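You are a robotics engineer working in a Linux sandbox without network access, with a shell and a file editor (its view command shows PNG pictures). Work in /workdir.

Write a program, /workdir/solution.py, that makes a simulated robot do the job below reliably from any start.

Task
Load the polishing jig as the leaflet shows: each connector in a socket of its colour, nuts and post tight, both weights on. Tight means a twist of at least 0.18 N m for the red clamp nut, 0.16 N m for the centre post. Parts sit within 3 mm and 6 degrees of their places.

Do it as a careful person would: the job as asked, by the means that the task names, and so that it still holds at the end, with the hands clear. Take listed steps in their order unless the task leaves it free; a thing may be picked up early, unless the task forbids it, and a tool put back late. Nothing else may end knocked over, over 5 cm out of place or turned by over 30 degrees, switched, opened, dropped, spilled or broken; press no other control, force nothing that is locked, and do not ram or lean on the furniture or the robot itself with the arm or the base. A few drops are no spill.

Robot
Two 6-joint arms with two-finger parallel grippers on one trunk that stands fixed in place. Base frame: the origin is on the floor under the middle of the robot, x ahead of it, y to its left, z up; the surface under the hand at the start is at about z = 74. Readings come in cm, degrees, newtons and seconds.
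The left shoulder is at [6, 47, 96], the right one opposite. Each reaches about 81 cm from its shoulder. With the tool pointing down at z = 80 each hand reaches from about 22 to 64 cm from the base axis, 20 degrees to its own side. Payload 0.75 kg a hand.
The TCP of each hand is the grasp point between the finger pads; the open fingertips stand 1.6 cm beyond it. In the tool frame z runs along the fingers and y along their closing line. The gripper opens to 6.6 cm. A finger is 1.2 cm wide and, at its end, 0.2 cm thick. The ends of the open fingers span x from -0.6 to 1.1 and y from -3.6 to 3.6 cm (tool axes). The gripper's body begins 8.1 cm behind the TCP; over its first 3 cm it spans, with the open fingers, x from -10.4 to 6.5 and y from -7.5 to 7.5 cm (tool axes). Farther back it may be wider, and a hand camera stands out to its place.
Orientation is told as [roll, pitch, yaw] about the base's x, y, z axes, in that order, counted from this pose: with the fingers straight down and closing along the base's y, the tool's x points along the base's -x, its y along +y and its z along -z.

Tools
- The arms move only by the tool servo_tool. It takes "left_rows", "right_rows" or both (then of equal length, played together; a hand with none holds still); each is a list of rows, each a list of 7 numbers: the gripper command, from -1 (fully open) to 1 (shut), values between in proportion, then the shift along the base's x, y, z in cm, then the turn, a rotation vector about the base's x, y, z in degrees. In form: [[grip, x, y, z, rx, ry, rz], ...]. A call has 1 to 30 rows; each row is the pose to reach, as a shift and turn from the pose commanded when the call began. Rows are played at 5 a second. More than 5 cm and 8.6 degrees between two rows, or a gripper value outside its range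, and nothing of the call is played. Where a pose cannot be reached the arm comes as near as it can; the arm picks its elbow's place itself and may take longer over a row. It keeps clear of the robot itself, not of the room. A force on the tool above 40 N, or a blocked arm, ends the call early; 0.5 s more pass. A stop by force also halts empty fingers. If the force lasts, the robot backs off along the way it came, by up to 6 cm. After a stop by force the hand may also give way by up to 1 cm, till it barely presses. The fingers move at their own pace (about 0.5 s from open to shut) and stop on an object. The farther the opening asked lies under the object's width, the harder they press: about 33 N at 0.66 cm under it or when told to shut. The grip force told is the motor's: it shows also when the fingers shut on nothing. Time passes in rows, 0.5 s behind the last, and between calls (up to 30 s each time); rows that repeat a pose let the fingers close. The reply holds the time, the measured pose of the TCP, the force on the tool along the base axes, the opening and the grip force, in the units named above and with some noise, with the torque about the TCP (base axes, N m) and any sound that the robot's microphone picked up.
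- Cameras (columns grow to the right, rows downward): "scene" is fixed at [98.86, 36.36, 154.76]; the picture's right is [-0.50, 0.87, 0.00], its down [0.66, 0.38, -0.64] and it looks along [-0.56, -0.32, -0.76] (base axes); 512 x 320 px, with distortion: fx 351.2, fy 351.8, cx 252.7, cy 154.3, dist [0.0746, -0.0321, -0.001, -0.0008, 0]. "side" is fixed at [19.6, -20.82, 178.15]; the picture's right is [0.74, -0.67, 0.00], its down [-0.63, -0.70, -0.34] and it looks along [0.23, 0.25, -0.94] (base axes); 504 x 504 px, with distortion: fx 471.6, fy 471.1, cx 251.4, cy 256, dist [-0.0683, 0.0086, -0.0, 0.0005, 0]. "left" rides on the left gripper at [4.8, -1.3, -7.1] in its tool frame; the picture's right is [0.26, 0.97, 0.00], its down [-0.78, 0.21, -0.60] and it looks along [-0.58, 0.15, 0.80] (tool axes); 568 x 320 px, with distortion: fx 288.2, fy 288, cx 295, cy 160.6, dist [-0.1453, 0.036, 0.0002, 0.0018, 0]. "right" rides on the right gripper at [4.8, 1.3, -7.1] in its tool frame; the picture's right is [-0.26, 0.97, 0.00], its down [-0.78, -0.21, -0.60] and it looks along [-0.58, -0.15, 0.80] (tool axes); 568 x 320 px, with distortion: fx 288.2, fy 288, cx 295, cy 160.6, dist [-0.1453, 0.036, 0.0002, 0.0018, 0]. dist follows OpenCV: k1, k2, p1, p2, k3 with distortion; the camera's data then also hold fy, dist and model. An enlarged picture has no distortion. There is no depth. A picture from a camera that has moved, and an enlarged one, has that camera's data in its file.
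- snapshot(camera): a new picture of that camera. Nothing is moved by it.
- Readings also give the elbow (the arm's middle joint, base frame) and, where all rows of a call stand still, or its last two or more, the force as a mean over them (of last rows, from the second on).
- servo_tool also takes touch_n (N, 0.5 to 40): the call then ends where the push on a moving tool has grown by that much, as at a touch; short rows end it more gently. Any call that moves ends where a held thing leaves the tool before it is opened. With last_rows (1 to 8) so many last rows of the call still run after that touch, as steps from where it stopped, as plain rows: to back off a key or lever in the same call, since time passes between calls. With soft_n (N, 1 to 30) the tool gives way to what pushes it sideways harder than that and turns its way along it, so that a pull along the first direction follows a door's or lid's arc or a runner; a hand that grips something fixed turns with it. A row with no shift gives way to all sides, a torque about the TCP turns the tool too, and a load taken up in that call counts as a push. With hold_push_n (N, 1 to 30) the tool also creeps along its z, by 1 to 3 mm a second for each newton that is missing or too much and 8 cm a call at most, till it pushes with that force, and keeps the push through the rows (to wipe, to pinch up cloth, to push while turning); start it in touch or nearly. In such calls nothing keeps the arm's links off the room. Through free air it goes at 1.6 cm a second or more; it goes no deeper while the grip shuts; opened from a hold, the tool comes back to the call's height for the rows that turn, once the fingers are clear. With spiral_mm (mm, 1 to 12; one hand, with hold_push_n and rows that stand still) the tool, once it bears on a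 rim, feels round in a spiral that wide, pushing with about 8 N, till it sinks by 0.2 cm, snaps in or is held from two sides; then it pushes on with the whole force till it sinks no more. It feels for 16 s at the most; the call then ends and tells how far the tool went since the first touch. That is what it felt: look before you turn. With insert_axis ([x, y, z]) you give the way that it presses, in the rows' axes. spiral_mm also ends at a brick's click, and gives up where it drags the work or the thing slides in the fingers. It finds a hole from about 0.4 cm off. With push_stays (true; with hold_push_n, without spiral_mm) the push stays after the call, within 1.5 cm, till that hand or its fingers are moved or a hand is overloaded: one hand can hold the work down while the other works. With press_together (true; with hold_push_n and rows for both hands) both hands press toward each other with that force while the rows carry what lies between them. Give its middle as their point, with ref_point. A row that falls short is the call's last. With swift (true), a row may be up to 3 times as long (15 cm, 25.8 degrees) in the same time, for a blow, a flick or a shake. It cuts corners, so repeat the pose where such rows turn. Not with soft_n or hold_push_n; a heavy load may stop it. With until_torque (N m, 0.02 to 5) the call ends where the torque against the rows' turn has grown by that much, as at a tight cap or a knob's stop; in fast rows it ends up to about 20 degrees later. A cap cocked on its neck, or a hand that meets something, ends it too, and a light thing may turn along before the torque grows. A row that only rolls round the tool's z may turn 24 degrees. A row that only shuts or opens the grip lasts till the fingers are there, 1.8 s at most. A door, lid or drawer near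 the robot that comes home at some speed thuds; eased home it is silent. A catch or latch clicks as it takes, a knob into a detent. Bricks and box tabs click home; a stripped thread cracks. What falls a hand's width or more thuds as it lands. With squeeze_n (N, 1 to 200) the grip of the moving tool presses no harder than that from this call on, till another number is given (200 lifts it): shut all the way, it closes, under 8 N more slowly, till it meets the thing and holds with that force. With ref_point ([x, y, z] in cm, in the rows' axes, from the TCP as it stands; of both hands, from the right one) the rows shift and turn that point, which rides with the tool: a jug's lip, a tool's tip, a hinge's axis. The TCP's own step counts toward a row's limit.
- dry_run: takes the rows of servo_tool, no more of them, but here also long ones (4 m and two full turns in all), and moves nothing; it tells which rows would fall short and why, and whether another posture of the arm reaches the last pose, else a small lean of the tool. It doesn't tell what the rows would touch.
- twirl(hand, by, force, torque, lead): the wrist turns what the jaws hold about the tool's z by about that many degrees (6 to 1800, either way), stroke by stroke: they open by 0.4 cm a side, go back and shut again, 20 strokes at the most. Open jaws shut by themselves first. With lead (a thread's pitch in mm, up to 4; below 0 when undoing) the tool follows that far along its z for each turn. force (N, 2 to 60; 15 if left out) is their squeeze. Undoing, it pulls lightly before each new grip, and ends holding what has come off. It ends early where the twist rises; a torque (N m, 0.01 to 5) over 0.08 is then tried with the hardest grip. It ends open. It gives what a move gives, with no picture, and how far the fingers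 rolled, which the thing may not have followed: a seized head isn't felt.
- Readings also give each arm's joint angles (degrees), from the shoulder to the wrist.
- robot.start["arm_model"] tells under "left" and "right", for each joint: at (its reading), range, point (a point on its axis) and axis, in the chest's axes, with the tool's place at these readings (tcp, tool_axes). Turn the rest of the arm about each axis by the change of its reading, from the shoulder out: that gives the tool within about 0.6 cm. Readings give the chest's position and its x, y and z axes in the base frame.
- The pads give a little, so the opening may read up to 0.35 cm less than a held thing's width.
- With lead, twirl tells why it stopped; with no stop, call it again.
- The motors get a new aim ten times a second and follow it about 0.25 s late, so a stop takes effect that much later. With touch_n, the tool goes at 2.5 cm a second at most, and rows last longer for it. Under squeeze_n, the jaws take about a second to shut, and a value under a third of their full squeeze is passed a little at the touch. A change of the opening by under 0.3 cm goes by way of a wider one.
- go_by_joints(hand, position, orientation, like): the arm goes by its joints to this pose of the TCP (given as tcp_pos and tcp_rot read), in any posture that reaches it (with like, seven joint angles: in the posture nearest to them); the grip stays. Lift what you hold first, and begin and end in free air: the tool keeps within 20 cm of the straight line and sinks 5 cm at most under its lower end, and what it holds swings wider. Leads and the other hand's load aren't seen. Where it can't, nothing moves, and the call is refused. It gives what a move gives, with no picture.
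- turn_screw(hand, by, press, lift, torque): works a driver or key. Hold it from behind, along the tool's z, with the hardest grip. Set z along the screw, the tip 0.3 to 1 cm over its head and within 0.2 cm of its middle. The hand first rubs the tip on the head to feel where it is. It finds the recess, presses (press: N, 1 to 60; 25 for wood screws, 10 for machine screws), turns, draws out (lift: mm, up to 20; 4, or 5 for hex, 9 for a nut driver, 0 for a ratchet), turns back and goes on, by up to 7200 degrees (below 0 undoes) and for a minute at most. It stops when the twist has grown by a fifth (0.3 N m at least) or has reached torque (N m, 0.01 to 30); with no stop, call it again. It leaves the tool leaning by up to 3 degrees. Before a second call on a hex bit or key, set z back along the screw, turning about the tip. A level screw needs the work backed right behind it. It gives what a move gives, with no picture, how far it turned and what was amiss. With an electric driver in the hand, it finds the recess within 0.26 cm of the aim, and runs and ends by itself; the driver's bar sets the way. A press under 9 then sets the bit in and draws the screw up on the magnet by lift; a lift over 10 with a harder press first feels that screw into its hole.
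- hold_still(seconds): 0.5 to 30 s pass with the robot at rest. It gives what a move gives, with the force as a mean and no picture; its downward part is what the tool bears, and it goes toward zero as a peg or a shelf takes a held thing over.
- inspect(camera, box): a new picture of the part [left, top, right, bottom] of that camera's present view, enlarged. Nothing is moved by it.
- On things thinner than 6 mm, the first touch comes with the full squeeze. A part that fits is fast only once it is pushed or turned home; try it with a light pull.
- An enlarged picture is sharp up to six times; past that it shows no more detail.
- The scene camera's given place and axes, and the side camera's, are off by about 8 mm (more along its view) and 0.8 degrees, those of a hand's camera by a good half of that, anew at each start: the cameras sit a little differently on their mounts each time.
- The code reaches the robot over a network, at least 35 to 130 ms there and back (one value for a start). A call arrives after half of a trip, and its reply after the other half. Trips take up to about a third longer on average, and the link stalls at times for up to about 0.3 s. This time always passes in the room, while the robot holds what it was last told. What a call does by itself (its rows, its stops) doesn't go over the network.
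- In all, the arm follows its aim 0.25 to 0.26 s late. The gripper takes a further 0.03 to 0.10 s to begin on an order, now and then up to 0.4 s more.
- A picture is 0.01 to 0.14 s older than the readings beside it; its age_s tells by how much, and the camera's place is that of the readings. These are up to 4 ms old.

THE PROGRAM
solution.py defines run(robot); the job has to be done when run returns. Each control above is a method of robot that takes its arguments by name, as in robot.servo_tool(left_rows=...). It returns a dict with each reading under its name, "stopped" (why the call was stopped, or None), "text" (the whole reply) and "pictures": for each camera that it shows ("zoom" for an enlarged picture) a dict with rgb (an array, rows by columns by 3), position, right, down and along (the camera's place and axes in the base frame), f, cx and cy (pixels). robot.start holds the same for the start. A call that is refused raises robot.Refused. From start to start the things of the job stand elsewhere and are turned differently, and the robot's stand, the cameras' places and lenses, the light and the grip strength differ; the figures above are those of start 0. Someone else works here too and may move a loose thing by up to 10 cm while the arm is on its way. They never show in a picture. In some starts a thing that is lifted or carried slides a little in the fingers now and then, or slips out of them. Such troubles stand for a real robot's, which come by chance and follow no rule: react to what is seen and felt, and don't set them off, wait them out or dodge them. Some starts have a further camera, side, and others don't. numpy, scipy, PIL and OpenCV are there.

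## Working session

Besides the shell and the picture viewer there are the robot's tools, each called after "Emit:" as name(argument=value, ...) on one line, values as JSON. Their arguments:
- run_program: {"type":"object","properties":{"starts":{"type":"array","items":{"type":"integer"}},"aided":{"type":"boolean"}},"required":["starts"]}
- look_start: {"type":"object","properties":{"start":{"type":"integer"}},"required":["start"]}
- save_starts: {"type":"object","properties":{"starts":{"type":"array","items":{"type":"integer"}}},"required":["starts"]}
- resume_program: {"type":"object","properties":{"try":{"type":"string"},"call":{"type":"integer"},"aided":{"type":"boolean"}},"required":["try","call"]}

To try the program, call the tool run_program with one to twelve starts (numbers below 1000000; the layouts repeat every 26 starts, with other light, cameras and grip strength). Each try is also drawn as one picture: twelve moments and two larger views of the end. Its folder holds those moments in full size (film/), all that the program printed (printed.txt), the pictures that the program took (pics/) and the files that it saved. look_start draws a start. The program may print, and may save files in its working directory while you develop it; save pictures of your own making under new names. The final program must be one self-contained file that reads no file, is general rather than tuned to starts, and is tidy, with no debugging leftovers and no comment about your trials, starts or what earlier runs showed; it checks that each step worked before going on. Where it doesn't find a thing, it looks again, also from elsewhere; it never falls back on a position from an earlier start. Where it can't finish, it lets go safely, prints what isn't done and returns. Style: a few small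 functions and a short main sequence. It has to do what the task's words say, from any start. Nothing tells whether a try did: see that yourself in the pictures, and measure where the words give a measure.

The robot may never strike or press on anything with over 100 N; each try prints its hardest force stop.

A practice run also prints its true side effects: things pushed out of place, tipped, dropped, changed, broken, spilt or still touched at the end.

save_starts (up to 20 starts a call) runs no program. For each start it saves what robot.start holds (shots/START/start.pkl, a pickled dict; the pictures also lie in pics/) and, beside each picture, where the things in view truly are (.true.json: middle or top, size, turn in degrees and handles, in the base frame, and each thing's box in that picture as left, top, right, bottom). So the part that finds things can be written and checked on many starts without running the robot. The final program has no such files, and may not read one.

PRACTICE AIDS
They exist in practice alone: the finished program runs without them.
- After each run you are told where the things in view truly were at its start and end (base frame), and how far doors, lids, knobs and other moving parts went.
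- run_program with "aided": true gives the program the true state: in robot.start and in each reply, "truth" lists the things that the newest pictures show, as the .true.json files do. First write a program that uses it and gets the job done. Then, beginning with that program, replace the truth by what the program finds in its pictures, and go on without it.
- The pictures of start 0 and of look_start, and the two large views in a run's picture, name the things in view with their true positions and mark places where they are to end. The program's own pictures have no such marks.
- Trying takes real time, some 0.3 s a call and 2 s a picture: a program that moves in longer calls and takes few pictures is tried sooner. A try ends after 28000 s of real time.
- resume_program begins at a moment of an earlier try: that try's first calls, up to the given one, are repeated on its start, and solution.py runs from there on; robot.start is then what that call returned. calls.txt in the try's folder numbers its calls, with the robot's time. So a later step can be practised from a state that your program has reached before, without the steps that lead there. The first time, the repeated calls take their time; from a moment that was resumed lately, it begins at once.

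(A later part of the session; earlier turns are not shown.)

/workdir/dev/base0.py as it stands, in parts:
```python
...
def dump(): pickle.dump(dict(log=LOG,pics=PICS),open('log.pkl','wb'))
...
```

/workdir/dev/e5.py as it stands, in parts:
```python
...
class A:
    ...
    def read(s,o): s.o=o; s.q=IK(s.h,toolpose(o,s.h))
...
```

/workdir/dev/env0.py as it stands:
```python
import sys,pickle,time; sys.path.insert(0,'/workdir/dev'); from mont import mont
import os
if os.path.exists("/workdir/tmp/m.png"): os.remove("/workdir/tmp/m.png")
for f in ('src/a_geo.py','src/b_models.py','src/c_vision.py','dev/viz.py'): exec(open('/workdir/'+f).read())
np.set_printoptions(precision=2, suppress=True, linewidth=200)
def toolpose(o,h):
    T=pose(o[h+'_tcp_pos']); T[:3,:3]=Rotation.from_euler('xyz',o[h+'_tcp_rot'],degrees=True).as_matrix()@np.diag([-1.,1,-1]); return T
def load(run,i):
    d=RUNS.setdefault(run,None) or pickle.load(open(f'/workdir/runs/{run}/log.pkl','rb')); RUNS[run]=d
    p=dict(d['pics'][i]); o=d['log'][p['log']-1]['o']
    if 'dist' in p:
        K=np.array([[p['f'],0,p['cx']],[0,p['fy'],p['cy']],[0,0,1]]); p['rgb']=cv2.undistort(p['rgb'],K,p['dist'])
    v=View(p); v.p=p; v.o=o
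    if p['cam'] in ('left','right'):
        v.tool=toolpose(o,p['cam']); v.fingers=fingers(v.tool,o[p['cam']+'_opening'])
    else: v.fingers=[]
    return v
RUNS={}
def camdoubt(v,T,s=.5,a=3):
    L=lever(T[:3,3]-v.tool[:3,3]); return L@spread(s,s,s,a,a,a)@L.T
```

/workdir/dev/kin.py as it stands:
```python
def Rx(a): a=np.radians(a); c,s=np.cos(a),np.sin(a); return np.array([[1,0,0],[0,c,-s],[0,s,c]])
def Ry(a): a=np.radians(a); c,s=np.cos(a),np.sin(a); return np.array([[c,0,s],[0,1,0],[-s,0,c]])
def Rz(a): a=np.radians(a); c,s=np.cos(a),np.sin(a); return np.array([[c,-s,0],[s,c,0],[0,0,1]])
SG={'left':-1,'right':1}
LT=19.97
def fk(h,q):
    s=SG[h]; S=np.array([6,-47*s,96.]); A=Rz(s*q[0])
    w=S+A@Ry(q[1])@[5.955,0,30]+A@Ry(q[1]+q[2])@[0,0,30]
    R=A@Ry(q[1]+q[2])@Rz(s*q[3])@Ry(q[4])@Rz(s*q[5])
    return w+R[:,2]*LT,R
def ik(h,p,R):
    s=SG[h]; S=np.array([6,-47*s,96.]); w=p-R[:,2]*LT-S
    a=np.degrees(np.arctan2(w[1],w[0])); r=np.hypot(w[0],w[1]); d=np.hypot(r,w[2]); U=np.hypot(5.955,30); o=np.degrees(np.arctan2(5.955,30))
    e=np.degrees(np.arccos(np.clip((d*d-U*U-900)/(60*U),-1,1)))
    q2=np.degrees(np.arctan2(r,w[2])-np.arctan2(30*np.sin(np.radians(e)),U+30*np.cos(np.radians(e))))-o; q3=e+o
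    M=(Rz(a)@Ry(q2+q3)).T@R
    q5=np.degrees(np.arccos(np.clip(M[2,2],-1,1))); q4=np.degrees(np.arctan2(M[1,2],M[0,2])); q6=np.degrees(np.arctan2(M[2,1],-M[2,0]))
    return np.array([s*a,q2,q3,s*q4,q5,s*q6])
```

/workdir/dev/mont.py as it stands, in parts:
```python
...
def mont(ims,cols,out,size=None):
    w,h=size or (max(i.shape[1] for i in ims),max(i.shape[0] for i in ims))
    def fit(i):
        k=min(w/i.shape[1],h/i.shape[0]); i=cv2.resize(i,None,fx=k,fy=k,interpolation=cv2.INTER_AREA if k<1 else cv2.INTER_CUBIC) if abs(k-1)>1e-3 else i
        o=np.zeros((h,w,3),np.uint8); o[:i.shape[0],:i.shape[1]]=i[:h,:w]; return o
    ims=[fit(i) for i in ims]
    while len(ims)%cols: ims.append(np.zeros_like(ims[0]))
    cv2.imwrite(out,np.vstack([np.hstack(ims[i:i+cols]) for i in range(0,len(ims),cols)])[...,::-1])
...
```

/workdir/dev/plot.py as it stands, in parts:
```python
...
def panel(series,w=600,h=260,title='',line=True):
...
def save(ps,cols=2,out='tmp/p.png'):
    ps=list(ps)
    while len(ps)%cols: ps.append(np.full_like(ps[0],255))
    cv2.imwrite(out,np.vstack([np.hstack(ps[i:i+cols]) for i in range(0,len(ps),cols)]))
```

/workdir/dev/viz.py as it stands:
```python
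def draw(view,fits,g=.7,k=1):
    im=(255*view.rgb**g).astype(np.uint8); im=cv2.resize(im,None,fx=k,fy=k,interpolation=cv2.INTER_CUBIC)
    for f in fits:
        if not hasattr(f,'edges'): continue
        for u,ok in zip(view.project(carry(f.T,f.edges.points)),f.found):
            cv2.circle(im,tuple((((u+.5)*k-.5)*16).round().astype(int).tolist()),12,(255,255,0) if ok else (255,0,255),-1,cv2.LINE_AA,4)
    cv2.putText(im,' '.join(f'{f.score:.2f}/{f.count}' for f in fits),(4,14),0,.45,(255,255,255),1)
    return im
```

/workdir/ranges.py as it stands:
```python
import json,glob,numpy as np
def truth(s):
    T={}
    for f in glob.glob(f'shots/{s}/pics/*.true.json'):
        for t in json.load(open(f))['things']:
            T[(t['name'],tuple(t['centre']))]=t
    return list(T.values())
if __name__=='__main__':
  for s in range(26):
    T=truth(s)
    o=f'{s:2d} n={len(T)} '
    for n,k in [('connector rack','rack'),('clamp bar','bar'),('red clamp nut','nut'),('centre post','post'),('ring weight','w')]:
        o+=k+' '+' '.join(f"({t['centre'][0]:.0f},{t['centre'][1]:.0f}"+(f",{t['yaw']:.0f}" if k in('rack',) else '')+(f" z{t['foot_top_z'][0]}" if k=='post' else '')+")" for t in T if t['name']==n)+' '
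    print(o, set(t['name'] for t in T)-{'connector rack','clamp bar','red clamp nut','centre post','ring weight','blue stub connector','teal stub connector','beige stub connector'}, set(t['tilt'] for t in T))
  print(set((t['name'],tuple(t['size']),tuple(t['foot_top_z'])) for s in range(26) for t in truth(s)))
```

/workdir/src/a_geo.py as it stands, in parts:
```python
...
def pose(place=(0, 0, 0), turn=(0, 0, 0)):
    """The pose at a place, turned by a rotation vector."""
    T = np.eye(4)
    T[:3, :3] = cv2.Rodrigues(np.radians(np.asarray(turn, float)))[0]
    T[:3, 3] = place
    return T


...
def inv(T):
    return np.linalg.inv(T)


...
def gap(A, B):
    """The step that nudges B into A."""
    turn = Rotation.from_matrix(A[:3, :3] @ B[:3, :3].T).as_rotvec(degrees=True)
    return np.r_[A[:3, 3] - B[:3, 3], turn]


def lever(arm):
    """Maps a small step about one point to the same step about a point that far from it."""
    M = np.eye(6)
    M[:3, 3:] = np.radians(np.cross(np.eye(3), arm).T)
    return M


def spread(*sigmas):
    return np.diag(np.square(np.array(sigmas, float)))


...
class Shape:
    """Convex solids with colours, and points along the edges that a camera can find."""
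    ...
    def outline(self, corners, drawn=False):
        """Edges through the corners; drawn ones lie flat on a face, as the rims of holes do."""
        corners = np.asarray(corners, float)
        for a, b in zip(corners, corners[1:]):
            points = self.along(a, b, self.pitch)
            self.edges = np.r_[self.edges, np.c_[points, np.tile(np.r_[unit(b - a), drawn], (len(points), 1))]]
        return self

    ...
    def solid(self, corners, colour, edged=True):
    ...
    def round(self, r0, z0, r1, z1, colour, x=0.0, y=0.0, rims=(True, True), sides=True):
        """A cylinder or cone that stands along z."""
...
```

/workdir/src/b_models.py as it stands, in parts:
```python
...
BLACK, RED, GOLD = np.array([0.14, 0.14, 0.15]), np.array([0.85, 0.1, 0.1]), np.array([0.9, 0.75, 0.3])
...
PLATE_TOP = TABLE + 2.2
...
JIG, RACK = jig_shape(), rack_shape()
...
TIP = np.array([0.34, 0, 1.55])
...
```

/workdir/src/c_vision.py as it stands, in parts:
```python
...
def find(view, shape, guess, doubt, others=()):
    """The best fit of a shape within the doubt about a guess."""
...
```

```bash
cd /workdir; cat > tmp/a.py <<'E'
exec(open('dev/env0.py').read()); exec(open('dev/kin.py').read())
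def pair_shape(opening):
    s=Shape(0.08)
    for side in (1,-1):
        f=lambda P:(P+[0,opening/2,0])*[1,side,1]
        tip = np.array([(x, y, TIP[2]) for x in (-0.17, 0.85) for y in (0, 0.16)])
        root = np.array([(-2.35, 0.605, -5.65), (-2.35, 3.0, -5.65), (1.97, 0.437, -3.65), (1.97, 2.27, -3.65)])
        s.solid(f(np.r_[tip,root]),BLACK,False); s.outline(f(tip[[0,2,3,1]]))
        for k in (0,2,3): s.outline(f(np.array([tip[k], tip[k] + (root[k] - tip[k]) * 3.5 / (tip[k, 2] - root[k, 2])])))
    return s
OUT={}
for run,J in (('011_start0',(51,2)),('011_start4',(51,-8))):
    load(run,0); d=RUNS[run]; JT=pose((*J,PLATE_TOP)); ims=[]
    for i,p in enumerate(d['pics']):
        h=p['cam']
        if p['tag']=='fingers':
            v=load(run,i); L=lever(v.tool[:3,3]-v.T[:3,3])
            f=find(v,pair_shape(v.o[h+'_opening']),v.tool,L@spread(.5,.5,.5,.5,.5,.5)@L.T)
            mount=inv(f.T)@v.T; print(run,h,'mount',f.score,gap(mount,inv(v.tool)@v.T),np.sqrt(np.diag(f.doubt))); ims.append(draw(v,[f]))
        elif p['tag'] in('big','small'):
            v=load(run,i); v.T=v.tool@mount
            f=find(v,JIG,JT,camdoubt(v,JT,.7,2),v.fingers)
            true=JT@inv(f.T)@v.tool; l=d['log'][p['log']-1]
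            qt=ik(h,true[:3,3],true[:3,:3]); 
            OUT.setdefault((run,h),[]).append(dict(q=l['q'],true=true,tool=v.tool,c=l['c'],q0=l['q0'],score=f.score,tag=p['tag'],cam=JT@inv(f.T)@v.T,mount=mount,f=l['o'][h+'_ft_force']))
            print(p['tag'],f'{f.score:.2f}',gap(true,v.tool),'dq',qt-l['q'],np.sign(l['q']-l['q0']).astype(int))
            if len(ims)<6: ims.append(draw(v,[f]))
mont(ims[:6],3,'tmp/m.png',(500,280)); pickle.dump(OUT,open('tmp/err.pkl','wb'))
E
python3 tmp/a.py
```

```text
011_start0 left mount 0.9785714285714285 [ 0.21  0.13 -0.07 -0.62 -0.93 -0.5 ] [0.   0.   0.01 0.11 0.15 0.06]
big 0.82 [ 0.05  0.21  0.1  -0.15  1.92 -1.83] dq [-0.53  2.15 -3.98  0.43  4.33 -0.15] [ 1  1 -1  1 -1 -1]
big 0.83 [ 0.02  0.38 -0.    0.38  2.37 -1.61] dq [-0.66  2.25 -4.14  0.52  4.75 -0.45] [ 1  1 -1 -1  1  1]
big 0.85 [ 0.01  0.56 -0.23  1.02  2.68 -0.95] dq [-0.79  1.82 -3.05  0.74  4.28 -1.1 ] [ 1 -1  1 -1 -1  1]
big 0.82 [ 0.07  0.49 -0.32  0.95  2.63 -0.68] dq [-0.87  1.44 -2.26  0.72  3.83 -0.99] [ 1 -1  1  1 -1  1]
big 0.85 [ 0.08  0.64 -0.27  1.25  2.72 -0.88] dq [-0.88  1.91 -3.19  0.87  4.36 -1.46] [ 1  1 -1 -1  1  1]
big 0.82 [ 0.24  0.46 -0.49  0.94  2.71 -0.43] dq [-1.3   1.14 -1.69  1.15  3.75 -1.5 ] [ 1 -1  1  1 -1  1]
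big 0.84 [ 0.3   0.78 -0.56  1.71  2.6  -0.19] dq [-1.26  1.27 -1.73  1.58  3.52 -2.25] [ 1  1 -1 -1  1  1]
big 0.82 [ 0.69  1.04 -0.62  2.64  1.81  0.93] dq [-1.42  1.1  -1.46  2.5   3.09 -3.38] [ 1 -1  1 -1 -1  1]
small 0.79 [ 0.75  1.2  -0.68  2.78  1.71  1.35] dq [-1.47  1.17 -1.36  1.83  3.14 -2.57] [-1  1  1 -1  1  1]
small 0.80 [ 0.68  1.02 -0.55  2.45  1.87  0.97] dq [-1.42  1.05 -1.49  2.53  3.   -3.32] [ 1  1 -1 -1  1  1]
small 0.81 [ 0.63  1.11 -0.64  2.67  1.93  0.91] dq [-1.44  1.04 -1.31  2.43  3.06 -3.3 ] [ 1  1 -1  1  1 -1]
small 0.80 [ 0.68  1.1  -0.62  2.62  1.97  0.82] dq [-1.54  1.1  -1.43  2.52  3.05 -3.51] [-1 -1  1  1  1 -1]
small 0.80 [ 0.66  1.08 -0.62  2.48  1.8   1.04] dq [-1.4   1.1  -1.35  1.96  2.94 -2.72] [-1  1 -1  1  1 -1]
small 0.79 [ 0.66  1.08 -0.61  2.31  1.89  1.03] dq [-1.48  1.09 -1.35  2.17  2.82 -2.88] [-1  1 -1  1  1  1]
small 0.81 [ 0.66  1.11 -0.58  2.32  1.9   1.01] dq [-1.48  1.02 -1.33  2.23  2.83 -2.99] [-1 -1 -1 -1  1 -1]
small 0.82 [ 0.64  1.15 -0.59  2.34  2.05  1.04] dq [-1.53  1.02 -1.36  2.39  2.94 -3.15] [-1 -1  1  1 -1  1]
small 0.81 [ 0.62  1.05 -0.55  2.27  2.08  0.93] dq [-1.47  1.06 -1.51  2.48  3.01 -3.23] [-1 -1 -1  1  1 -1]
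small 0.82 [ 0.6   1.08 -0.62  2.31  2.07  0.92] dq [-1.45  1.06 -1.36  2.34  2.93 -3.05] [ 1  1 -1  1 -1  1]
small 0.81 [ 0.61  1.11 -0.6   2.38  2.06  0.96] dq [-1.47  1.08 -1.41  2.25  3.02 -3.02] [-1  1  1 -1 -1  1]
small 0.80 [ 0.62  1.11 -0.62  2.34  1.93  0.94] dq [-1.45  1.04 -1.27  2.15  2.81 -2.92] [ 1  1  1 -1 -1 -1]
small 0.80 [ 0.64  1.09 -0.59  2.38  1.95  0.94] dq [-1.45  1.09 -1.41  2.16  2.94 -2.96] [ 1  1 -1 -1  1 -1]
small 0.80 [ 0.64  1.08 -0.61  2.4   1.94  0.89] dq [-1.45  1.12 -1.42  2.12  2.92 -2.96] [ 1  1 -1  1  1 -1]
big 0.81 [ 0.78  1.16 -0.57  2.65  1.52  1.27] dq [-1.45  0.96 -1.21  2.18  2.76 -3.  ] [ 1 -1  1 -1  1  1]
big 0.84 [ 0.5   1.12 -0.59  2.42  2.1   0.8 ] dq [-1.29  0.93 -1.06  1.5   2.67 -2.26] [ 1  1 -1  1  1  1]
big 0.80 [ 0.91  1.27 -0.54  2.6   1.15  1.37] dq [-1.55  0.78 -0.86  1.91  2.27 -2.88] [-1 -1  1 -1 -1  1]
big 0.84 [ 0.15  0.77 -0.48  1.22  2.39 -0.64] dq [-1.05  1.11 -1.47  1.39  2.87 -1.88] [-1  1 -1  1  1  1]
big 0.80 [ 1.06  1.39 -0.36  2.62  0.9   1.66] dq [-1.68  0.48 -0.57  1.71  1.95 -2.81] [ 1 -1  1 -1 -1  1]
big 0.83 [ 0.76  1.32 -0.46  2.49  1.54  1.47] dq [-1.38  0.43 -0.24  1.18  1.92 -1.95] [ 1  1 -1  1  1  1]
011_start0 right mount 0.9879518072289156 [ 0.37  0.57 -0.81 -0.31 -0.39  0.28] [0.   0.   0.01 0.09 0.12 0.05]
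big 0.83 [ 0.34 -0.01  0.42  1.45 -4.23 -0.52] dq [ 0.1  -2.11  3.81  1.67 -5.43 -3.62] [ 1  1 -1  1 -1 -1]
big 0.84 [ 0.01  0.39  0.33  2.69 -3.2   1.17] dq [ 0.09 -3.02  5.77  1.45 -6.21 -3.42] [ 1  1 -1 -1  1  1]
big 0.84 [ 0.09  0.31  0.37  2.55 -3.7   0.33] dq [ 0.08 -3.49  6.5   1.37 -6.44 -3.95] [-1  1 -1  1  1  1]
big 0.83 [ 0.11  0.38  0.34  2.62 -3.35  0.56] dq [ 0.12 -2.93  5.49  1.34 -6.07 -3.29] [ 1 -1  1 -1 -1  1]
big 0.74 [ 0.43 -0.1   0.47  0.45 -3.84 -0.82] dq [ 0.41 -1.38  2.08  0.35 -4.52 -1.46] [ 1 -1  1  1 -1  1]
big 0.80 [-0.23  0.56  0.15  3.01 -2.02  2.2 ] dq [ 0.15 -3.3   6.45  1.36 -6.47 -2.76] [ 1  1 -1 -1  1  1]
big 0.83 [-0.13  0.62  0.21  2.98 -1.98  1.93] dq [ 0.15 -2.01  3.86  1.41 -5.16 -2.56] [ 1 -1  1 -1 -1  1]
big 0.82 [-0.11  0.55  0.35  2.69 -2.2   1.66] dq [ 0.19 -1.52  2.76  1.25 -4.59 -2.3 ] [ 1 -1  1 -1 -1  1]
small 0.81 [-0.1   0.61  0.2   2.59 -1.93  1.84] dq [ 0.18 -1.22  2.46  1.36 -4.33 -2.49] [ 1  1 -1 -1  1  1]
small 0.82 [-0.06  0.56  0.28  2.68 -2.05  1.88] dq [ 0.1  -1.39  2.64  1.39 -4.5  -2.57] [-1  1 -1 -1  1 -1]
small 0.82 [-0.1   0.57  0.22  2.59 -1.97  1.85] dq [ 0.14 -1.35  2.69  1.36 -4.48 -2.48] [-1  1 -1 -1 -1  1]
small 0.82 [-0.15  0.58  0.23  2.57 -1.85  1.89] dq [ 0.17 -1.36  2.63  1.39 -4.32 -2.49] [1 1 1 1 1 1]
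small 0.83 [-0.1   0.57  0.27  2.58 -1.96  1.8 ] dq [ 0.16 -1.4   2.63  1.29 -4.36 -2.35] [-1  1  1 -1  1 -1]
small 0.82 [-0.13  0.58  0.25  2.59 -2.01  1.83] dq [ 0.19 -1.45  2.8   1.26 -4.54 -2.33] [ 1  1 -1 -1 -1  1]
small 0.82 [-0.09  0.62  0.33  2.78 -2.19  1.82] dq [ 0.17 -1.5   2.85  1.35 -4.78 -2.45] [ 1  1 -1  1 -1  1]
small 0.82 [-0.1   0.52  0.3   2.54 -1.94  1.62] dq [ 0.14 -1.44  2.66  1.31 -4.27 -2.28] [-1 -1  1  1  1  1]
small 0.80 [-0.1   0.61  0.17  2.67 -2.01  1.81] dq [ 0.2  -1.31  2.67  1.3  -4.55 -2.44] [ 1 -1  1  1  1 -1]
small 0.81 [-0.13  0.6   0.21  2.77 -1.87  1.71] dq [ 0.19 -1.37  2.71  1.42 -4.49 -2.44] [ 1  1 -1  1  1 -1]
small 0.79 [-0.08  0.56  0.2   2.66 -1.97  1.75] dq [ 0.15 -1.38  2.74  1.29 -4.53 -2.41] [-1  1 -1 -1 -1 -1]
small 0.80 [-0.08  0.59  0.26  2.7  -1.91  1.82] dq [ 0.15 -1.35  2.56  1.4  -4.34 -2.55] [-1 -1  1  1 -1  1]
small 0.80 [-0.09  0.59  0.3   2.62 -2.1   1.81] dq [ 0.21 -1.44  2.69  1.14 -4.5  -2.31] [-1  1 -1 -1 -1  1]
small 0.82 [-0.15  0.61  0.18  2.78 -1.79  1.8 ] dq [ 0.18 -1.35  2.72  1.48 -4.5  -2.53] [ 1  1 -1  1  1 -1]
big 0.84 [-0.18  0.62  0.18  2.95 -1.69  2.28] dq [ 0.1  -1.97  3.85  1.51 -5.08 -2.7 ] [ 1  1 -1 -1  1  1]
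big 0.83 [-0.08  0.56  0.33  2.77 -2.13  1.46] dq [ 0.18 -1.57  2.94  1.37 -4.62 -2.39] [-1 -1  1  1 -1  1]
big 0.84 [-0.36  0.69  0.05  2.78 -0.8   2.74] dq [ 0.14 -1.82  3.66  1.45 -4.89 -2.27] [ 1  1 -1 -1  1  1]
big 0.84 [-0.43  0.73  0.03  2.73 -0.5   3.  ] dq [ 0.16 -1.82  3.59  1.53 -4.79 -2.31] [ 1  1 -1 -1  1  1]
big 0.84 [-0.42  0.72 -0.04  2.91 -0.39  3.06] dq [ 0.14 -2.48  4.96  1.62 -5.5  -2.27] [-1  1 -1  1  1 -1]
big 0.78 [-1.16  0.58  0.16  1.24  0.94  2.99] dq [ 0.42 -0.98  1.29  2.73 -2.81 -3.53] [ 1 -1  1 -1 -1  1]
011_start4 left mount 0.9647887323943662 [-0.8  -0.02  0.18  0.15 -0.7  -0.07] [0.   0.   0.   0.08 0.12 0.04]
big 0.83 [ 0.05 -0.17 -0.13  1.53 -1.27 -1.3 ] dq [ 0.62  0.86 -1.64 -1.95  0.99 -0.25] [ 1  1 -1  1 -1 -1]
big 0.82 [ 0.07 -0.17 -0.08  1.54 -0.99 -1.52] dq [ 0.46  0.66 -1.3  -1.87  1.1  -0.23] [ 1 -1  1 -1 -1  1]
big 0.82 [ 0.05 -0.13 -0.01  1.57 -0.73 -1.54] dq [ 0.31  0.48 -1.25 -2.18  1.44  0.2 ] [ 1 -1  1  1 -1  1]
big 0.82 [ 0.09 -0.1  -0.13  1.22 -0.85 -1.6 ] dq [ 0.25  0.72 -1.48 -1.69  1.17 -0.26] [-1  1 -1  1  1  1]
big 0.83 [ 0.07 -0.2  -0.09  1.3  -0.53 -1.7 ] dq [ 0.29  0.93 -1.67 -0.82  1.4  -1.28] [ 1 -1 -1 -1  1  1]
big 0.80 [-0.02 -0.32 -0.02  1.38 -0.14 -1.82] dq [ 0.17  0.72 -1.48  0.72  1.35 -2.77] [ 1 -1  1 -1 -1  1]
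big 0.82 [-0.04 -0.36 -0.05  1.37 -0.03 -1.8 ] dq [ 0.14  0.79 -1.52  0.94  1.16 -2.97] [ 1  1 -1 -1  1  1]
big 0.83 [ 0.02 -0.28 -0.09  1.13  0.05 -1.82] dq [ 0.03  0.79 -1.43  0.6   0.82 -2.66] [ 1  1 -1  1  1  1]
small 0.83 [ 0.06 -0.3  -0.09  1.03  0.04 -1.84] dq [-0.01  0.83 -1.5   0.64  0.75 -2.7 ] [ 1  1 -1  1 -1  1]
small 0.82 [ 0.1  -0.28 -0.11  1.03 -0.02 -1.9 ] dq [-0.06  0.84 -1.48  0.64  0.7  -2.79] [ 1  1  1  1 -1  1]
small 0.82 [ 0.08 -0.28 -0.11  1.03 -0.04 -1.9 ] dq [-0.03  0.82 -1.44  0.6   0.7  -2.73] [-1  1  1  1 -1  1]
small 0.83 [ 0.07 -0.27 -0.08  1.04  0.   -1.96] dq [-0.06  0.76 -1.41  0.73  0.7  -2.89] [-1  1 -1 -1 -1 -1]
small 0.81 [ 0.06 -0.26 -0.09  1.    0.08 -1.92] dq [-0.06  0.71 -1.32  0.75  0.64 -2.85] [-1  1 -1 -1  1 -1]
small 0.82 [ 0.1  -0.25 -0.09  1.1   0.12 -1.96] dq [-0.13  0.81 -1.55  0.95  0.81 -3.13] [ 1  1 -1 -1 -1  1]
small 0.82 [ 0.06 -0.25 -0.08  1.01  0.04 -2.02] dq [-0.09  0.7  -1.33  0.87  0.64 -3.04] [-1  1 -1  1 -1  1]
small 0.82 [ 0.03 -0.26 -0.11  1.07 -0.1  -1.92] dq [-0.02  0.75 -1.34  0.69  0.65 -2.82] [ 1 -1 -1 -1 -1  1]
small 0.83 [ 0.04 -0.27 -0.1   1.09 -0.15 -1.95] dq [-0.01  0.75 -1.34  0.64  0.63 -2.83] [-1  1 -1 -1 -1 -1]
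small 0.82 [ 0.06 -0.26 -0.09  1.   -0.16 -1.99] dq [-0.03  0.7  -1.24  0.57  0.51 -2.77] [-1  1 -1  1  1  1]
small 0.83 [ 0.04 -0.25 -0.11  1.05 -0.06 -1.95] dq [-0.04  0.74 -1.34  0.75  0.68 -2.89] [ 1  1 -1  1 -1 -1]
small 0.82 [ 0.06 -0.23 -0.11  0.97 -0.1  -2.01] dq [-0.06  0.67 -1.17  0.64  0.48 -2.82] [-1  1 -1  1  1 -1]
small 0.83 [ 0.07 -0.23 -0.07  0.95  0.04 -1.99] dq [-0.09  0.67 -1.28  0.79  0.63 -2.92] [-1  1 -1  1  1  1]
small 0.82 [ 0.07 -0.23 -0.08  0.98  0.01 -2.03] dq [-0.09  0.67 -1.24  0.72  0.56 -2.93] [ 1 -1  1 -1  1  1]
big 0.83 [ 0.14 -0.26 -0.11  0.88  0.05 -1.8 ] dq [-0.06  1.28 -2.3   0.26  0.97 -2.5 ] [ 1  1 -1  1  1  1]
big 0.80 [ 0.03 -0.33 -0.07  1.23  0.12 -1.93] dq [-0.04  0.7  -1.36  1.2   0.7  -3.36] [-1 -1  1 -1 -1 -1]
big 0.83 [ 0.05 -0.27 -0.08  0.99 -0.03 -1.81] dq [-0.01  0.78 -1.39  0.54  0.76 -2.54] [-1  1 -1  1  1  1]
big 0.83 [ 0.14 -0.26 -0.06  0.84  0.42 -1.83] dq [-0.19  0.9  -1.79  0.65  0.4  -2.78] [ 1  1 -1 -1  1  1]
big 0.80 [ 0.05 -0.31 -0.04  1.14  0.6  -2.05] dq [-0.24  0.42 -1.07  1.48 -0.05 -3.69] [ 1 -1  1 -1 -1  1]
big 0.81 [-0.06 -0.24 -0.01  0.62 -0.46 -2.27] dq [-0.12  0.26 -0.53  2.5   0.21 -4.7 ] [-1 -1  1  1 -1  1]
011_start4 right mount 0.9699248120300752 [-0.1   0.34  0.36 -0.03 -0.1  -0.28] [0.   0.   0.01 0.09 0.17 0.05]
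big 0.81 [ 0.11  0.07  0.15  0.92  0.12 -0.59] dq [-0.26 -0.09  0.07  0.95 -0.28 -0.04] [ 1  1 -1  1 -1 -1]
big 0.83 [ 0.14  0.11  0.26  0.98 -0.11 -0.48] dq [-0.22 -0.16  0.07  1.01 -0.28 -0.24] [-1  1 -1  1  1  1]
big 0.82 [-0.04  0.09  0.05  1.1   0.38 -0.2 ] dq [-0.3  -0.21  0.47  1.2  -0.42 -0.38] [ 1  1 -1 -1  1  1]
big 0.74 [ 0.36  0.02  0.28  0.29  0.31 -1.18] dq [-0.11  0.06 -0.69 -0.52  0.16  1.77] [-1 -1  1  1 -1  1]
big 0.83 [-0.03  0.07  0.05  1.18  0.57 -0.26] dq [-0.38 -0.11  0.28  1.37 -0.21 -0.46] [ 1  1 -1 -1  1  1]
big 0.80 [ 0.06  0.04  0.06  0.96  0.72 -0.56] dq [-0.44  0.11 -0.18  1.37  0.21 -0.39] [ 1 -1  1 -1 -1  1]
big 0.83 [ 0.01  0.05 -0.04  1.    0.86 -0.54] dq [-0.46  0.15 -0.11  1.51  0.09 -0.48] [ 1 -1  1 -1  1  1]
big 0.82 [ 0.1   0.02 -0.01  0.86  0.9  -0.68] dq [-0.51  0.25 -0.36  1.52  0.32 -0.49] [ 1 -1  1 -1 -1  1]
small 0.81 [ 0.08  0.06 -0.02  0.84  0.96 -0.68] dq [-0.47  0.29 -0.42  1.54  0.4  -0.46] [-1 -1  1 -1 -1 -1]
small 0.83 [ 0.08  0.03 -0.    0.83  0.99 -0.6 ] dq [-0.51  0.25 -0.41  1.58  0.44 -0.57] [ 1  1 -1 -1  1 -1]
small 0.83 [ 0.1   0.05  0.01  0.86  0.9  -0.63] dq [-0.49  0.25 -0.38  1.52  0.32 -0.51] [ 1  1 -1  1  1  1]
small 0.84 [ 0.05  0.05 -0.02  0.81  0.93 -0.67] dq [-0.44  0.24 -0.33  1.46  0.32 -0.39] [-1  1  1 -1  1  1]
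small 0.83 [ 0.06  0.02 -0.02  0.85  0.96 -0.67] dq [-0.5   0.21 -0.29  1.58  0.3  -0.55] [ 1  1 -1  1 -1  1]
small 0.84 [ 0.05  0.02  0.    0.81  0.96 -0.67] dq [-0.47  0.18 -0.29  1.49  0.33 -0.42] [ 1  1 -1  1  1 -1]
small 0.84 [ 0.06  0.03 -0.    0.84  0.91 -0.69] dq [-0.46  0.18 -0.25  1.48  0.24 -0.39] [-1 -1 -1  1 -1 -1]
small 0.84 [ 0.08  0.04  0.01  0.77  0.98 -0.71] dq [-0.48  0.25 -0.42  1.46  0.44 -0.38] [-1  1  1  1  1  1]
small 0.84 [ 0.08  0.03  0.    0.8   1.03 -0.72] dq [-0.51  0.25 -0.4   1.54  0.44 -0.46] [ 1  1  1  1  1 -1]
small 0.84 [ 0.07  0.07  0.04  0.83  0.95 -0.64] dq [-0.46  0.23 -0.44  1.53  0.44 -0.5 ] [-1  1  1 -1 -1 -1]
small 0.84 [ 0.07  0.05  0.    0.75  0.99 -0.67] dq [-0.47  0.27 -0.44  1.47  0.47 -0.46] [ 1 -1  1 -1  1  1]
small 0.84 [ 0.07  0.06 -0.01  0.81  1.02 -0.71] dq [-0.49  0.28 -0.43  1.56  0.44 -0.5 ] [-1 -1  1 -1 -1  1]
small 0.83 [ 0.09  0.04  0.01  0.8   1.03 -0.67] dq [-0.52  0.28 -0.47  1.58  0.51 -0.58] [-1 -1  1  1 -1 -1]
small 0.83 [ 0.11  0.07  0.03  0.9   1.01 -0.74] dq [-0.53  0.29 -0.52  1.67  0.47 -0.58] [-1  1  1 -1  1  1]
big 0.84 [-0.03  0.02 -0.08  1.    1.01 -0.44] dq [-0.49  0.12 -0.04  1.58  0.07 -0.54] [ 1  1 -1 -1  1  1]
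big 0.80 [ 0.24 -0.12  0.02  0.5   1.07 -0.97] dq [-0.67  0.23 -0.62  2.45  0.78 -1.49] [ 1 -1  1 -1 -1  1]
big 0.85 [-0.06 -0.11 -0.19  1.04  1.43 -0.44] dq [-0.69 -0.04  0.21  2.07 -0.22 -0.97] [ 1  1 -1 -1  1  1]
big 0.84 [-0.1  -0.06 -0.23  1.23  1.52 -0.07] dq [-0.69 -0.18  0.54  2.06 -0.49 -0.91] [ 1  1 -1  1  1  1]
big 0.81 [-0.04 -0.23 -0.39  0.66  1.79 -0.65] dq [-0.74  0.03  0.11  2.1  -0.32 -0.94] [ 1 -1  1 -1 -1  1]
big 0.76 [ 0.17 -0.26 -0.1   0.13  1.25 -1.32] dq [-0.56  0.08 -0.5   4.68  0.16 -3.57] [-1 -1  1 -1 -1  1]
```

```bash
cd /workdir; cat > tmp/a.py <<'E'
exec(open('dev/env0.py').read()); exec(open('dev/kin.py').read())
OUT=pickle.load(open('tmp/err.pkl','rb'))
def FK(h,q): p,R=fk(h,q); T=pose(p); T[:3,:3]=R; return T
def feats(h,o):
    q=o['q']; T=FK(h,q); J=np.array([gap(FK(h,q+1e-3*e),T)/1e-3 for e in np.eye(6)]).T
    # gravity torque via potential
    def U(q):
        s=SG[h]; S=np.array([6,-47*s,96.]); A=Rz(s*q[0]); e=S+A@Ry(q[1])@[5.955,0,30]; w=e+A@Ry(q[1]+q[2])@[0,0,30]; p,R=fk(h,q)
        return .8*(S+e)[2]/2+.8*(e+w)[2]/2+.9*(w+R@[-1,0,9])[2]
    tau=np.array([(U(q+1e-3*e)-U(q))/np.radians(1e-3) for e in np.eye(6)])*.0981
    R6=np.kron(np.eye(2),T[:3,:3])
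    F=dict(off=J,sag=J*(-tau),toolp=R6[:,:3],toolr=R6[:,3:],basep=np.eye(6)[:,:3],baser=lever(T[:3,3]-[6,-47*SG[h],96])[:,3:],gain=J*np.radians(q-[45,35,70,0,55,0]),back=J*np.sign(q-o['q0']),
      sin=np.c_[J*np.sin(np.radians(q)),J*np.cos(np.radians(q))])
    return F,tau
SIG=dict(off=2,sag=.5,toolp=.2,toolr=.5,basep=.3,baser=.5,gain=1,back=.2,sin=1)
def fit(keys,verbose=False):
    res=[]
    for (run,h),L in OUT.items():
        L=[o for o in L if o['score']>.77]
        A=[];b=[]
        for o in L:
            F,tau=feats(h,o); M=lever(np.array([51,2 if run.endswith('0') else -8,76.2])-o['tool'][:3,3]); W=np.diag(1/np.array([.02,.02,.02,.1,.1,.1]))@M
            A.append(W@np.concatenate([F[k]*SIG[k] for k in keys],1)); b.append(W@gap(o['true'],o['tool']))
        A=np.array(A);b=np.array(b); n=A.shape[2]; AA=A.reshape(-1,n); x=np.linalg.solve(AA.T@AA+np.eye(n),AA.T@b.ravel())
        r=(b-A@x)*[.02,.02,.02,.1,.1,.1]; big=np.array([o['tag']=='big' for o in L])
        res.append(np.sqrt((r[big]**2).mean(0)))
        if verbose:
            i=0; print(run,h)
            for k in keys: m=F[k].shape[1]; print('  ',k,x[i:i+m]*SIG[k]); i+=m
    print(keys,'\n',(np.array(res)*[10,10,10,1,1,1]).round(2).tolist())
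fit(['off']);fit(['off','sag'],1);fit(['off','sag','toolp','toolr'],1);fit(['off','sag','toolp','toolr','basep','baser'],1);fit(['off','sag','toolp','toolr','back']);fit(['off','sag','toolp','toolr','gain']);fit(list(SIG),1)
print(feats('left',OUT['011_start0','left'][0])[1])
E
python3 tmp/a.py
```

```text
['off'] 
 [[0.92, 0.85, 0.82, 0.5, 0.28, 0.23], [1.8, 1.65, 0.98, 0.24, 0.57, 0.21], [0.66, 1.06, 0.35, 0.66, 0.61, 0.21], [0.55, 0.38, 0.41, 0.3, 0.25, 0.07]]
011_start0 left
   off [-1.13  1.33 -0.43  1.48  2.69 -1.97]
   sag [ 0.   -0.04 -0.18 -0.34  0.2  -0.07]
011_start0 right
   off [-0.01 -1.31 -0.72  1.62 -3.7  -2.74]
   sag [ 0.   -0.01  0.82  1.1  -1.53 -0.06]
011_start4 left
   off [ 0.13  1.   -1.52 -0.51 -0.53 -1.87]
   sag [ 0.   -0.07  0.34  1.16  0.71 -0.09]
011_start4 right
   off [-0.55  0.03 -0.48  1.71  0.07 -0.66]
   sag [ 0.    0.02  0.07  0.69  0.41 -0.09]
['off', 'sag'] 
 [[0.57, 0.57, 0.41, 0.53, 0.29, 0.21], [1.16, 0.78, 0.65, 0.24, 0.59, 0.21], [1.0, 0.76, 0.46, 0.5, 0.52, 0.3], [0.44, 0.26, 0.29, 0.19, 0.2, 0.13]]
011_start0 left
   off [-1.06  0.81  0.04  1.35  2.62 -1.72]
   sag [ 0.   -0.03 -0.21 -0.59 -0.09 -0.08]
   toolp [-0.08  0.1   0.2 ]
   toolr [0.19 0.64 0.11]
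011_start0 right
   off [-0.13 -1.64 -0.69  1.76 -3.41 -2.72]
   sag [ 0.   -0.    0.83  0.65 -2.9   0.47]
   toolp [0.16 0.17 0.26]
   toolr [ 0.39  0.2  -0.17]
011_start4 left
   off [ 0.13 -0.18  0.61 -0.61 -0.92 -1.44]
   sag [ 0.    0.01 -0.05 -0.13  0.11  0.  ]
   toolp [-0.05 -0.09  0.08]
   toolr [-0.21  1.11  0.09]
011_start4 right
   off [-0.59 -0.34 -0.16  1.77 -0.17 -0.71]
   sag [ 0.    0.02  0.1   0.31 -0.08 -0.03]
   toolp [-0.05  0.03  0.14]
   toolr [ 0.04  0.43 -0.04]
['off', 'sag', 'toolp', 'toolr'] 
 [[0.35, 0.3, 0.38, 0.26, 0.18, 0.11], [0.86, 0.65, 0.48, 0.25, 0.36, 0.09], [0.3, 0.22, 0.19, 0.11, 0.1, 0.07], [0.27, 0.16, 0.2, 0.09, 0.14, 0.05]]
011_start0 left
   off [-0.27  0.99 -0.39  1.41  2.47 -0.98]
   sag [ 0.   -0.03  0.1   0.06 -0.17 -0.01]
   toolp [-0.03 -0.    0.14]
   toolr [0.14 0.48 0.06]
   basep [0.8  0.25 0.09]
   baser [-0.1  -0.65  0.02]
011_start0 right
   off [-0.45  0.09 -0.27  1.69 -3.57 -2.91]
   sag [ 0.   -0.04  0.01  0.01 -0.23  0.12]
   toolp [-0.07 -0.    0.1 ]
   toolr [ 0.04  0.25 -0.18]
   basep [-1.11 -0.36  0.3 ]
   baser [-0.65  0.34 -0.03]
011_start4 left
   off [-0.03  0.2   0.51 -0.59 -1.04 -1.45]
   sag [ 0.   -0.01 -0.04  0.02  0.24  0.05]
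   toolp [-0.07 -0.01  0.21]
   toolr [0.06 1.16 0.09]
   basep [-0.27 -0.14  0.28]
   baser [ 0.17 -0.24  0.  ]
011_start4 right
   off [-0.51  0.73 -0.59  1.83 -0.35 -0.65]
   sag [ 0.   -0.02  0.11  0.45  0.24 -0.03]
   toolp [-0.07  0.    0.26]
   toolr [-0.09  0.41 -0.04]
   basep [-0.18 -0.17  0.31]
   baser [ 0.07 -0.38 -0.03]
['off', 'sag', 'toolp', 'toolr', 'basep', 'baser'] 
 [[0.18, 0.16, 0.24, 0.08, 0.08, 0.1], [0.29, 0.27, 0.34, 0.08, 0.07, 0.09], [0.27, 0.22, 0.14, 0.07, 0.09, 0.07], [0.22, 0.16, 0.17, 0.06, 0.07, 0.04]]
['off', 'sag', 'toolp', 'toolr', 'back'] 
 [[0.32, 0.33, 0.37, 0.26, 0.18, 0.1], [0.69, 0.55, 0.41, 0.26, 0.35, 0.1], [0.28, 0.2, 0.16, 0.11, 0.09, 0.07], [0.25, 0.15, 0.19, 0.09, 0.14, 0.05]]
['off', 'sag', 'toolp', 'toolr', 'gain'] 
 [[0.31, 0.23, 0.29, 0.21, 0.14, 0.14], [0.36, 0.41, 0.38, 0.26, 0.25, 0.11], [0.27, 0.2, 0.17, 0.11, 0.1, 0.09], [0.19, 0.16, 0.21, 0.08, 0.11, 0.05]]
011_start0 left
   off [-0.64  1.27 -1.11  1.11  2.21 -1.11]
   sag [ 0.   -0.04  0.23 -0.11 -0.16  0.  ]
   toolp [-0.    0.02  0.12]
   toolr [0.19 0.42 0.07]
   basep [0.67 0.27 0.27]
   baser [-0.02 -0.58  0.04]
   gain [-0.09 -0.09  0.05 -0.67  0.02 -0.16]
   back [0.03 0.02 0.04 0.05 0.03 0.05]
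   sin [ 0.15  0.09 -0.1   0.55  0.21  0.21  0.32  0.03 -0.09  0.29  0.08  0.13]
011_start0 right
   off [-0.01 -1.2   1.12  1.33 -2.9  -2.77]
   sag [ 0.    0.06 -0.27  0.04  0.29  0.09]
   toolp [-0.09  0.01  0.16]
   toolr [ 0.08  0.23 -0.17]
   basep [-1.01 -0.44  0.37]
   baser [-0.42  0.19 -0.  ]
   gain [ 0.02 -0.29 -0.43 -0.01 -0.02  0.11]
   back [0.01 0.02 0.01 0.03 0.04 0.01]
   sin [-0.2   0.13 -0.04 -0.13 -0.8  -0.15 -0.28  0.73 -0.21  0.33 -0.46 -0.04]
011_start4 left
   off [-0.51  0.08 -0.44 -0.67 -0.4  -1.31]
   sag [ 0.   -0.01  0.19  0.19  0.24  0.1 ]
   toolp [-0.02 -0.02  0.08]
   toolr [0.04 1.14 0.08]
   basep [-0.18 -0.08  0.37]
   baser [ 0.17 -0.28  0.03]
   gain [-0.1  -0.03  0.22 -0.12 -0.28 -0.05]
   back [ 0.    0.   -0.   -0.02  0.01  0.01]
   sin [ 0.35  0.3  -0.19  0.18 -0.4  -0.02  0.55  0.38  0.04  0.1  -0.71 -0.08]
011_start4 right
   off [-0.46  0.72 -0.58  1.62 -0.27 -0.64]
   sag [ 0.   -0.06  0.11 -0.15 -0.05 -0.03]
   toolp [-0.02  0.01  0.05]
   toolr [-0.1   0.45 -0.04]
   basep [-0.13 -0.19  0.19]
   baser [-0.1  -0.24 -0.03]
   gain [-0.25 -0.11 -0.02 -0.05 -0.33 -0.12]
   back [-0.01 -0.01  0.   -0.01  0.01  0.  ]
   sin [-0.08  0.03 -0.08 -0.12 -0.14  0.14  0.06  0.26  0.42  0.22 -0.03  0.05]
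['off', 'sag', 'toolp', 'toolr', 'basep', 'baser', 'gain', 'back', 'sin'] 
 [[0.13, 0.18, 0.23, 0.08, 0.08, 0.07], [0.12, 0.21, 0.16, 0.08, 0.07, 0.06], [0.2, 0.18, 0.07, 0.04, 0.08, 0.07], [0.16, 0.14, 0.13, 0.05, 0.06, 0.04]]
[ 0.   -9.05 -3.82  0.48 -0.01  0.  ]
```

```bash
cd /workdir; cat > tmp/a.py <<'E'
exec(open('dev/env0.py').read()); exec(open('dev/kin.py').read()); from plot import *
def FK(h,q): p,R=fk(h,q); T=pose(p); T[:3,:3]=R; return T
X=[];Y=[];D=[]
for run in ('011_start0','011_start4'):
  d=pickle.load(open(f'runs/{run}/log.pkl','rb'))
  for h in ('left','right'):
    L=[l for l in d['log'] if l['h']==h]
    x=[];y=[]
    for l in L:
        q=l['q']; T=FK(h,q); J=np.array([gap(FK(h,q+1e-3*e),T)/1e-3 for e in np.eye(6)]).T
        J[:3]*=.01*57.3
        tau=J.T@np.r_[l['o'][h+'_ft_force'],l['o'][h+'_torque']]; x.append(l['c']-l['q']); y.append(tau)
    X.append(np.array(x));Y.append(np.array(y))
    print(run,h,[np.polyfit(X[-1][:,j],Y[-1][:,j],1).round(2) for j in range(6)])
save([panel([(x[:,j],y[:,j]) for x,y in zip(X,Y)],w=450,h=260,title=f'joint {j+1} tau vs lag',line=False) for j in range(6)],3)
print(L[5]['o']['text'])
E
python3 tmp/a.py
```

```text
011_start0 left [array([-0.53, -0.02]), array([-0.18, -0.04]), array([-1.6 , -0.39]), array([-0.08, -0.  ]), array([0.14, 0.04]), array([0., 0.])]
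011_start0 right [array([-0.4,  0.1]), array([0.06, 0.37]), array([-0.54,  0.41]), array([-0.22,  0.02]), array([-0.35,  0.44]), array([-0.02, -0.  ])]
011_start4 left [array([-0.89, -0.06]), array([-0.12,  0.04]), array([-2.6 , -1.06]), array([-0.08, -0.  ]), array([0.57, 0.2 ]), array([-0.02, -0.  ])]
011_start4 right [array([-0.43,  0.09]), array([-0.11,  0.07]), array([-2.58, -0.83]), array([-0.04, -0.02]), array([0.85, 0.13]), array([-0.03, -0.  ])]
time_s: 86.8
left_tcp_pos: [36.01, 43.91, 99.18]
left_tcp_rot: [0.2, 1.3, 0.2]
left_ft_force: [1.7, -0.3, -1.1]
left_torque: [-0.03, -0.16, 0.01]
left_opening: 6.59
left_finger_force: 0.2
left_joint angles: [5.9, -8.3, 0.0, 112.6, -0.1, 77.1, 6.1]
left_elbow: [7.51, 46.78, 126.51]
right_tcp_pos: [52.14, -15.01, 88.52]
right_tcp_rot: [1.2, -12.1, 101.7]
right_ft_force: [-3.9, -2.6, 0.7]
right_torque: [-0.04, 0.03, -0.01]
right_opening: 6.59
right_finger_force: 0.2
right_joint angles: [30.5, 45.1, 0.0, 54.4, 12.1, 78.1, -73.6]
right_elbow: [27.89, -34.09, 113.0]
right joints allow a turn about the tool's z of: [240.0, -100.0]
chest position: [-0.01, 0.01, 96.02]
chest axes: [[1.0, 0.0, 0.0], [0.0, 1.0, 0.0], [0.0, 0.0, 1.0]]
```

```bash
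cd /workdir; cat > tmp/a.py <<'E'
exec(open('dev/env0.py').read()); exec(open('dev/kin.py').read())
OUT=pickle.load(open('tmp/err.pkl','rb'))
def FK(h,q): p,R=fk(h,q); T=pose(p); T[:3,:3]=R; return T
def feats(h,o):
    q=o['q']; T=FK(h,q); J=np.array([gap(FK(h,q+1e-3*e),T)/1e-3 for e in np.eye(6)]).T
    s=SG[h]
    def U(q):
        s=SG[h]; S=np.array([6,-47*s,96.]); A=Rz(s*q[0]); e=S+A@Ry(q[1])@[5.955,0,30]; w=e+A@Ry(q[1]+q[2])@[0,0,30]; p,R=fk(h,q)
        return .8*(S+e)[2]/2+.8*(e+w)[2]/2+.9*(w+R@[-1,0,9])[2]
    tau=np.array([(U(q+1e-3*e)-U(q))/np.radians(1e-3) for e in np.eye(6)])*.0981
    R6=np.kron(np.eye(2),T[:3,:3]); A=Rz(s*q[0])
    F=dict(off=J,sag=J*(-tau)*[0,.2,.4,1,1,1],toolp=R6[:,:3],toolr=R6[:,3:],basep=np.eye(6)[:,:3],baser=lever(T[:3,3]-[6,-47*SG[h],96])[:,3:5],gain=J*np.radians(q-[45,35,70,0,55,0]),
      link=np.r_[np.c_[A@Ry(q[1])@[0,0,1],A@Ry(q[1]+q[2])@[0,0,1]],np.zeros((3,2))])
    return F,tau
SIG=dict(off=1.7,sag=.4,toolp=.15,toolr=.5,basep=.5,baser=.4,gain=.5,link=.2)
def fit(keys,verbose=False):
    res=[]
    for (run,h),L in OUT.items():
        L=[o for o in L if o['score']>.77 and o['tag']=='big']
        A=[];b=[]
        for o in L:
            F,tau=feats(h,o); M=lever(np.array([51,2 if run.endswith('0') else -8,76.2])-o['tool'][:3,3]); W=np.diag(1/np.array([.02,.02,.02,.1,.1,.1]))@M
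            A.append(W@np.concatenate([F[k]*SIG[k] for k in keys],1)); b.append(W@gap(o['true'],o['tool']))
        A=np.array(A);b=np.array(b); n=A.shape[2]; r=[]
        for i in range(len(L)):
            m=np.arange(len(L))!=i; AA=A[m].reshape(-1,n); x=np.linalg.solve(AA.T@AA+np.eye(n),AA.T@b[m].ravel()); r.append((b[i]-A[i]@x)*[.02,.02,.02,.1,.1,.1])
        res.append(np.sqrt((np.array(r)**2).mean(0)))
        if verbose:
            i=0; print(run,h,end=' ')
            for k in keys: m=F[k].shape[1]; print(k,x[i:i+m]*SIG[k],end=' '); i+=m
            print()
    print(keys,(np.sqrt((np.array(res)**2).mean(0))*[10,10,10,1,1,1]).round(3).tolist())
B=['off','toolp','toolr','basep','baser']
fit(B,1);fit(B+['sag']);fit(B+['gain']);fit(B+['link'],1);fit(B+['link','sag']);fit(B+['link','sag','gain']);fit(['off','toolp','toolr','basep','sag']);fit(['off','toolp','toolr','link','sag'])
import ranges
for s in range(26):
    T=ranges.truth(s); D=[(min(np.hypot(t['centre'][0]-6,t['centre'][1]-y) for y in (47,-47)),t['name'][-6:],t['centre'][:2]) for t in T]; D.sort(reverse=True)
    print(s,[(round(d,1),n,c) for d,n,c in D[:2]])
E
PYTHONPATH=. python3 tmp/a.py | sed 's/np.float64//g'
```

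```text
Traceback (most recent call last):
  File "/workdir/tmp/a.py", line 1, in <module>
    exec(open('dev/env0.py').read()); exec(open('dev/kin.py').read())
    ~~~~^^^^^^^^^^^^^^^^^^^^^^^^^^^^
  File "<string>", line 1, in <module>
  File "/workdir/dev/mont.py", line 1, in <module>
    import sys,pickle,cv2,numpy as np
ModuleNotFoundError: No module named 'cv2'
```

```bash
cd /workdir; cat > tmp/b.py <<'E'
import sys; sys.path.insert(0,'dev'); from mont import mont
import cv2,numpy as np,pickle
ims=[]
for s in range(26):
    p=pickle.load(open(f'shots/{s}/start.pkl','rb'))['pictures']['side']
    xs,ys=np.meshgrid(np.linspace(60,-60,300),np.linspace(95,15,200)); P=np.stack([ys,xs,np.full_like(xs,74)],-1)
    R=np.array([p['right'],p['down'],p['along']]); K=np.array([[p['f'],0,p['cx']],[0,p['fy'],p['cy']],[0,0,1]])
    L=((P-p['position'])@R.T).reshape(-1,3); u=cv2.projectPoints(L,np.zeros(3),np.zeros(3),K,np.array(p['dist']))[0].reshape(200,300,2).astype(np.float32)
    im=cv2.remap(p['rgb'],u,None,cv2.INTER_LINEAR); cv2.putText(im,str(s),(3,14),0,.5,(255,255,0),1); ims.append(im)
mont(ims[:25],5,'tmp/m2.png')
E
python3 tmp/b.py
```

```text
(no output)
```

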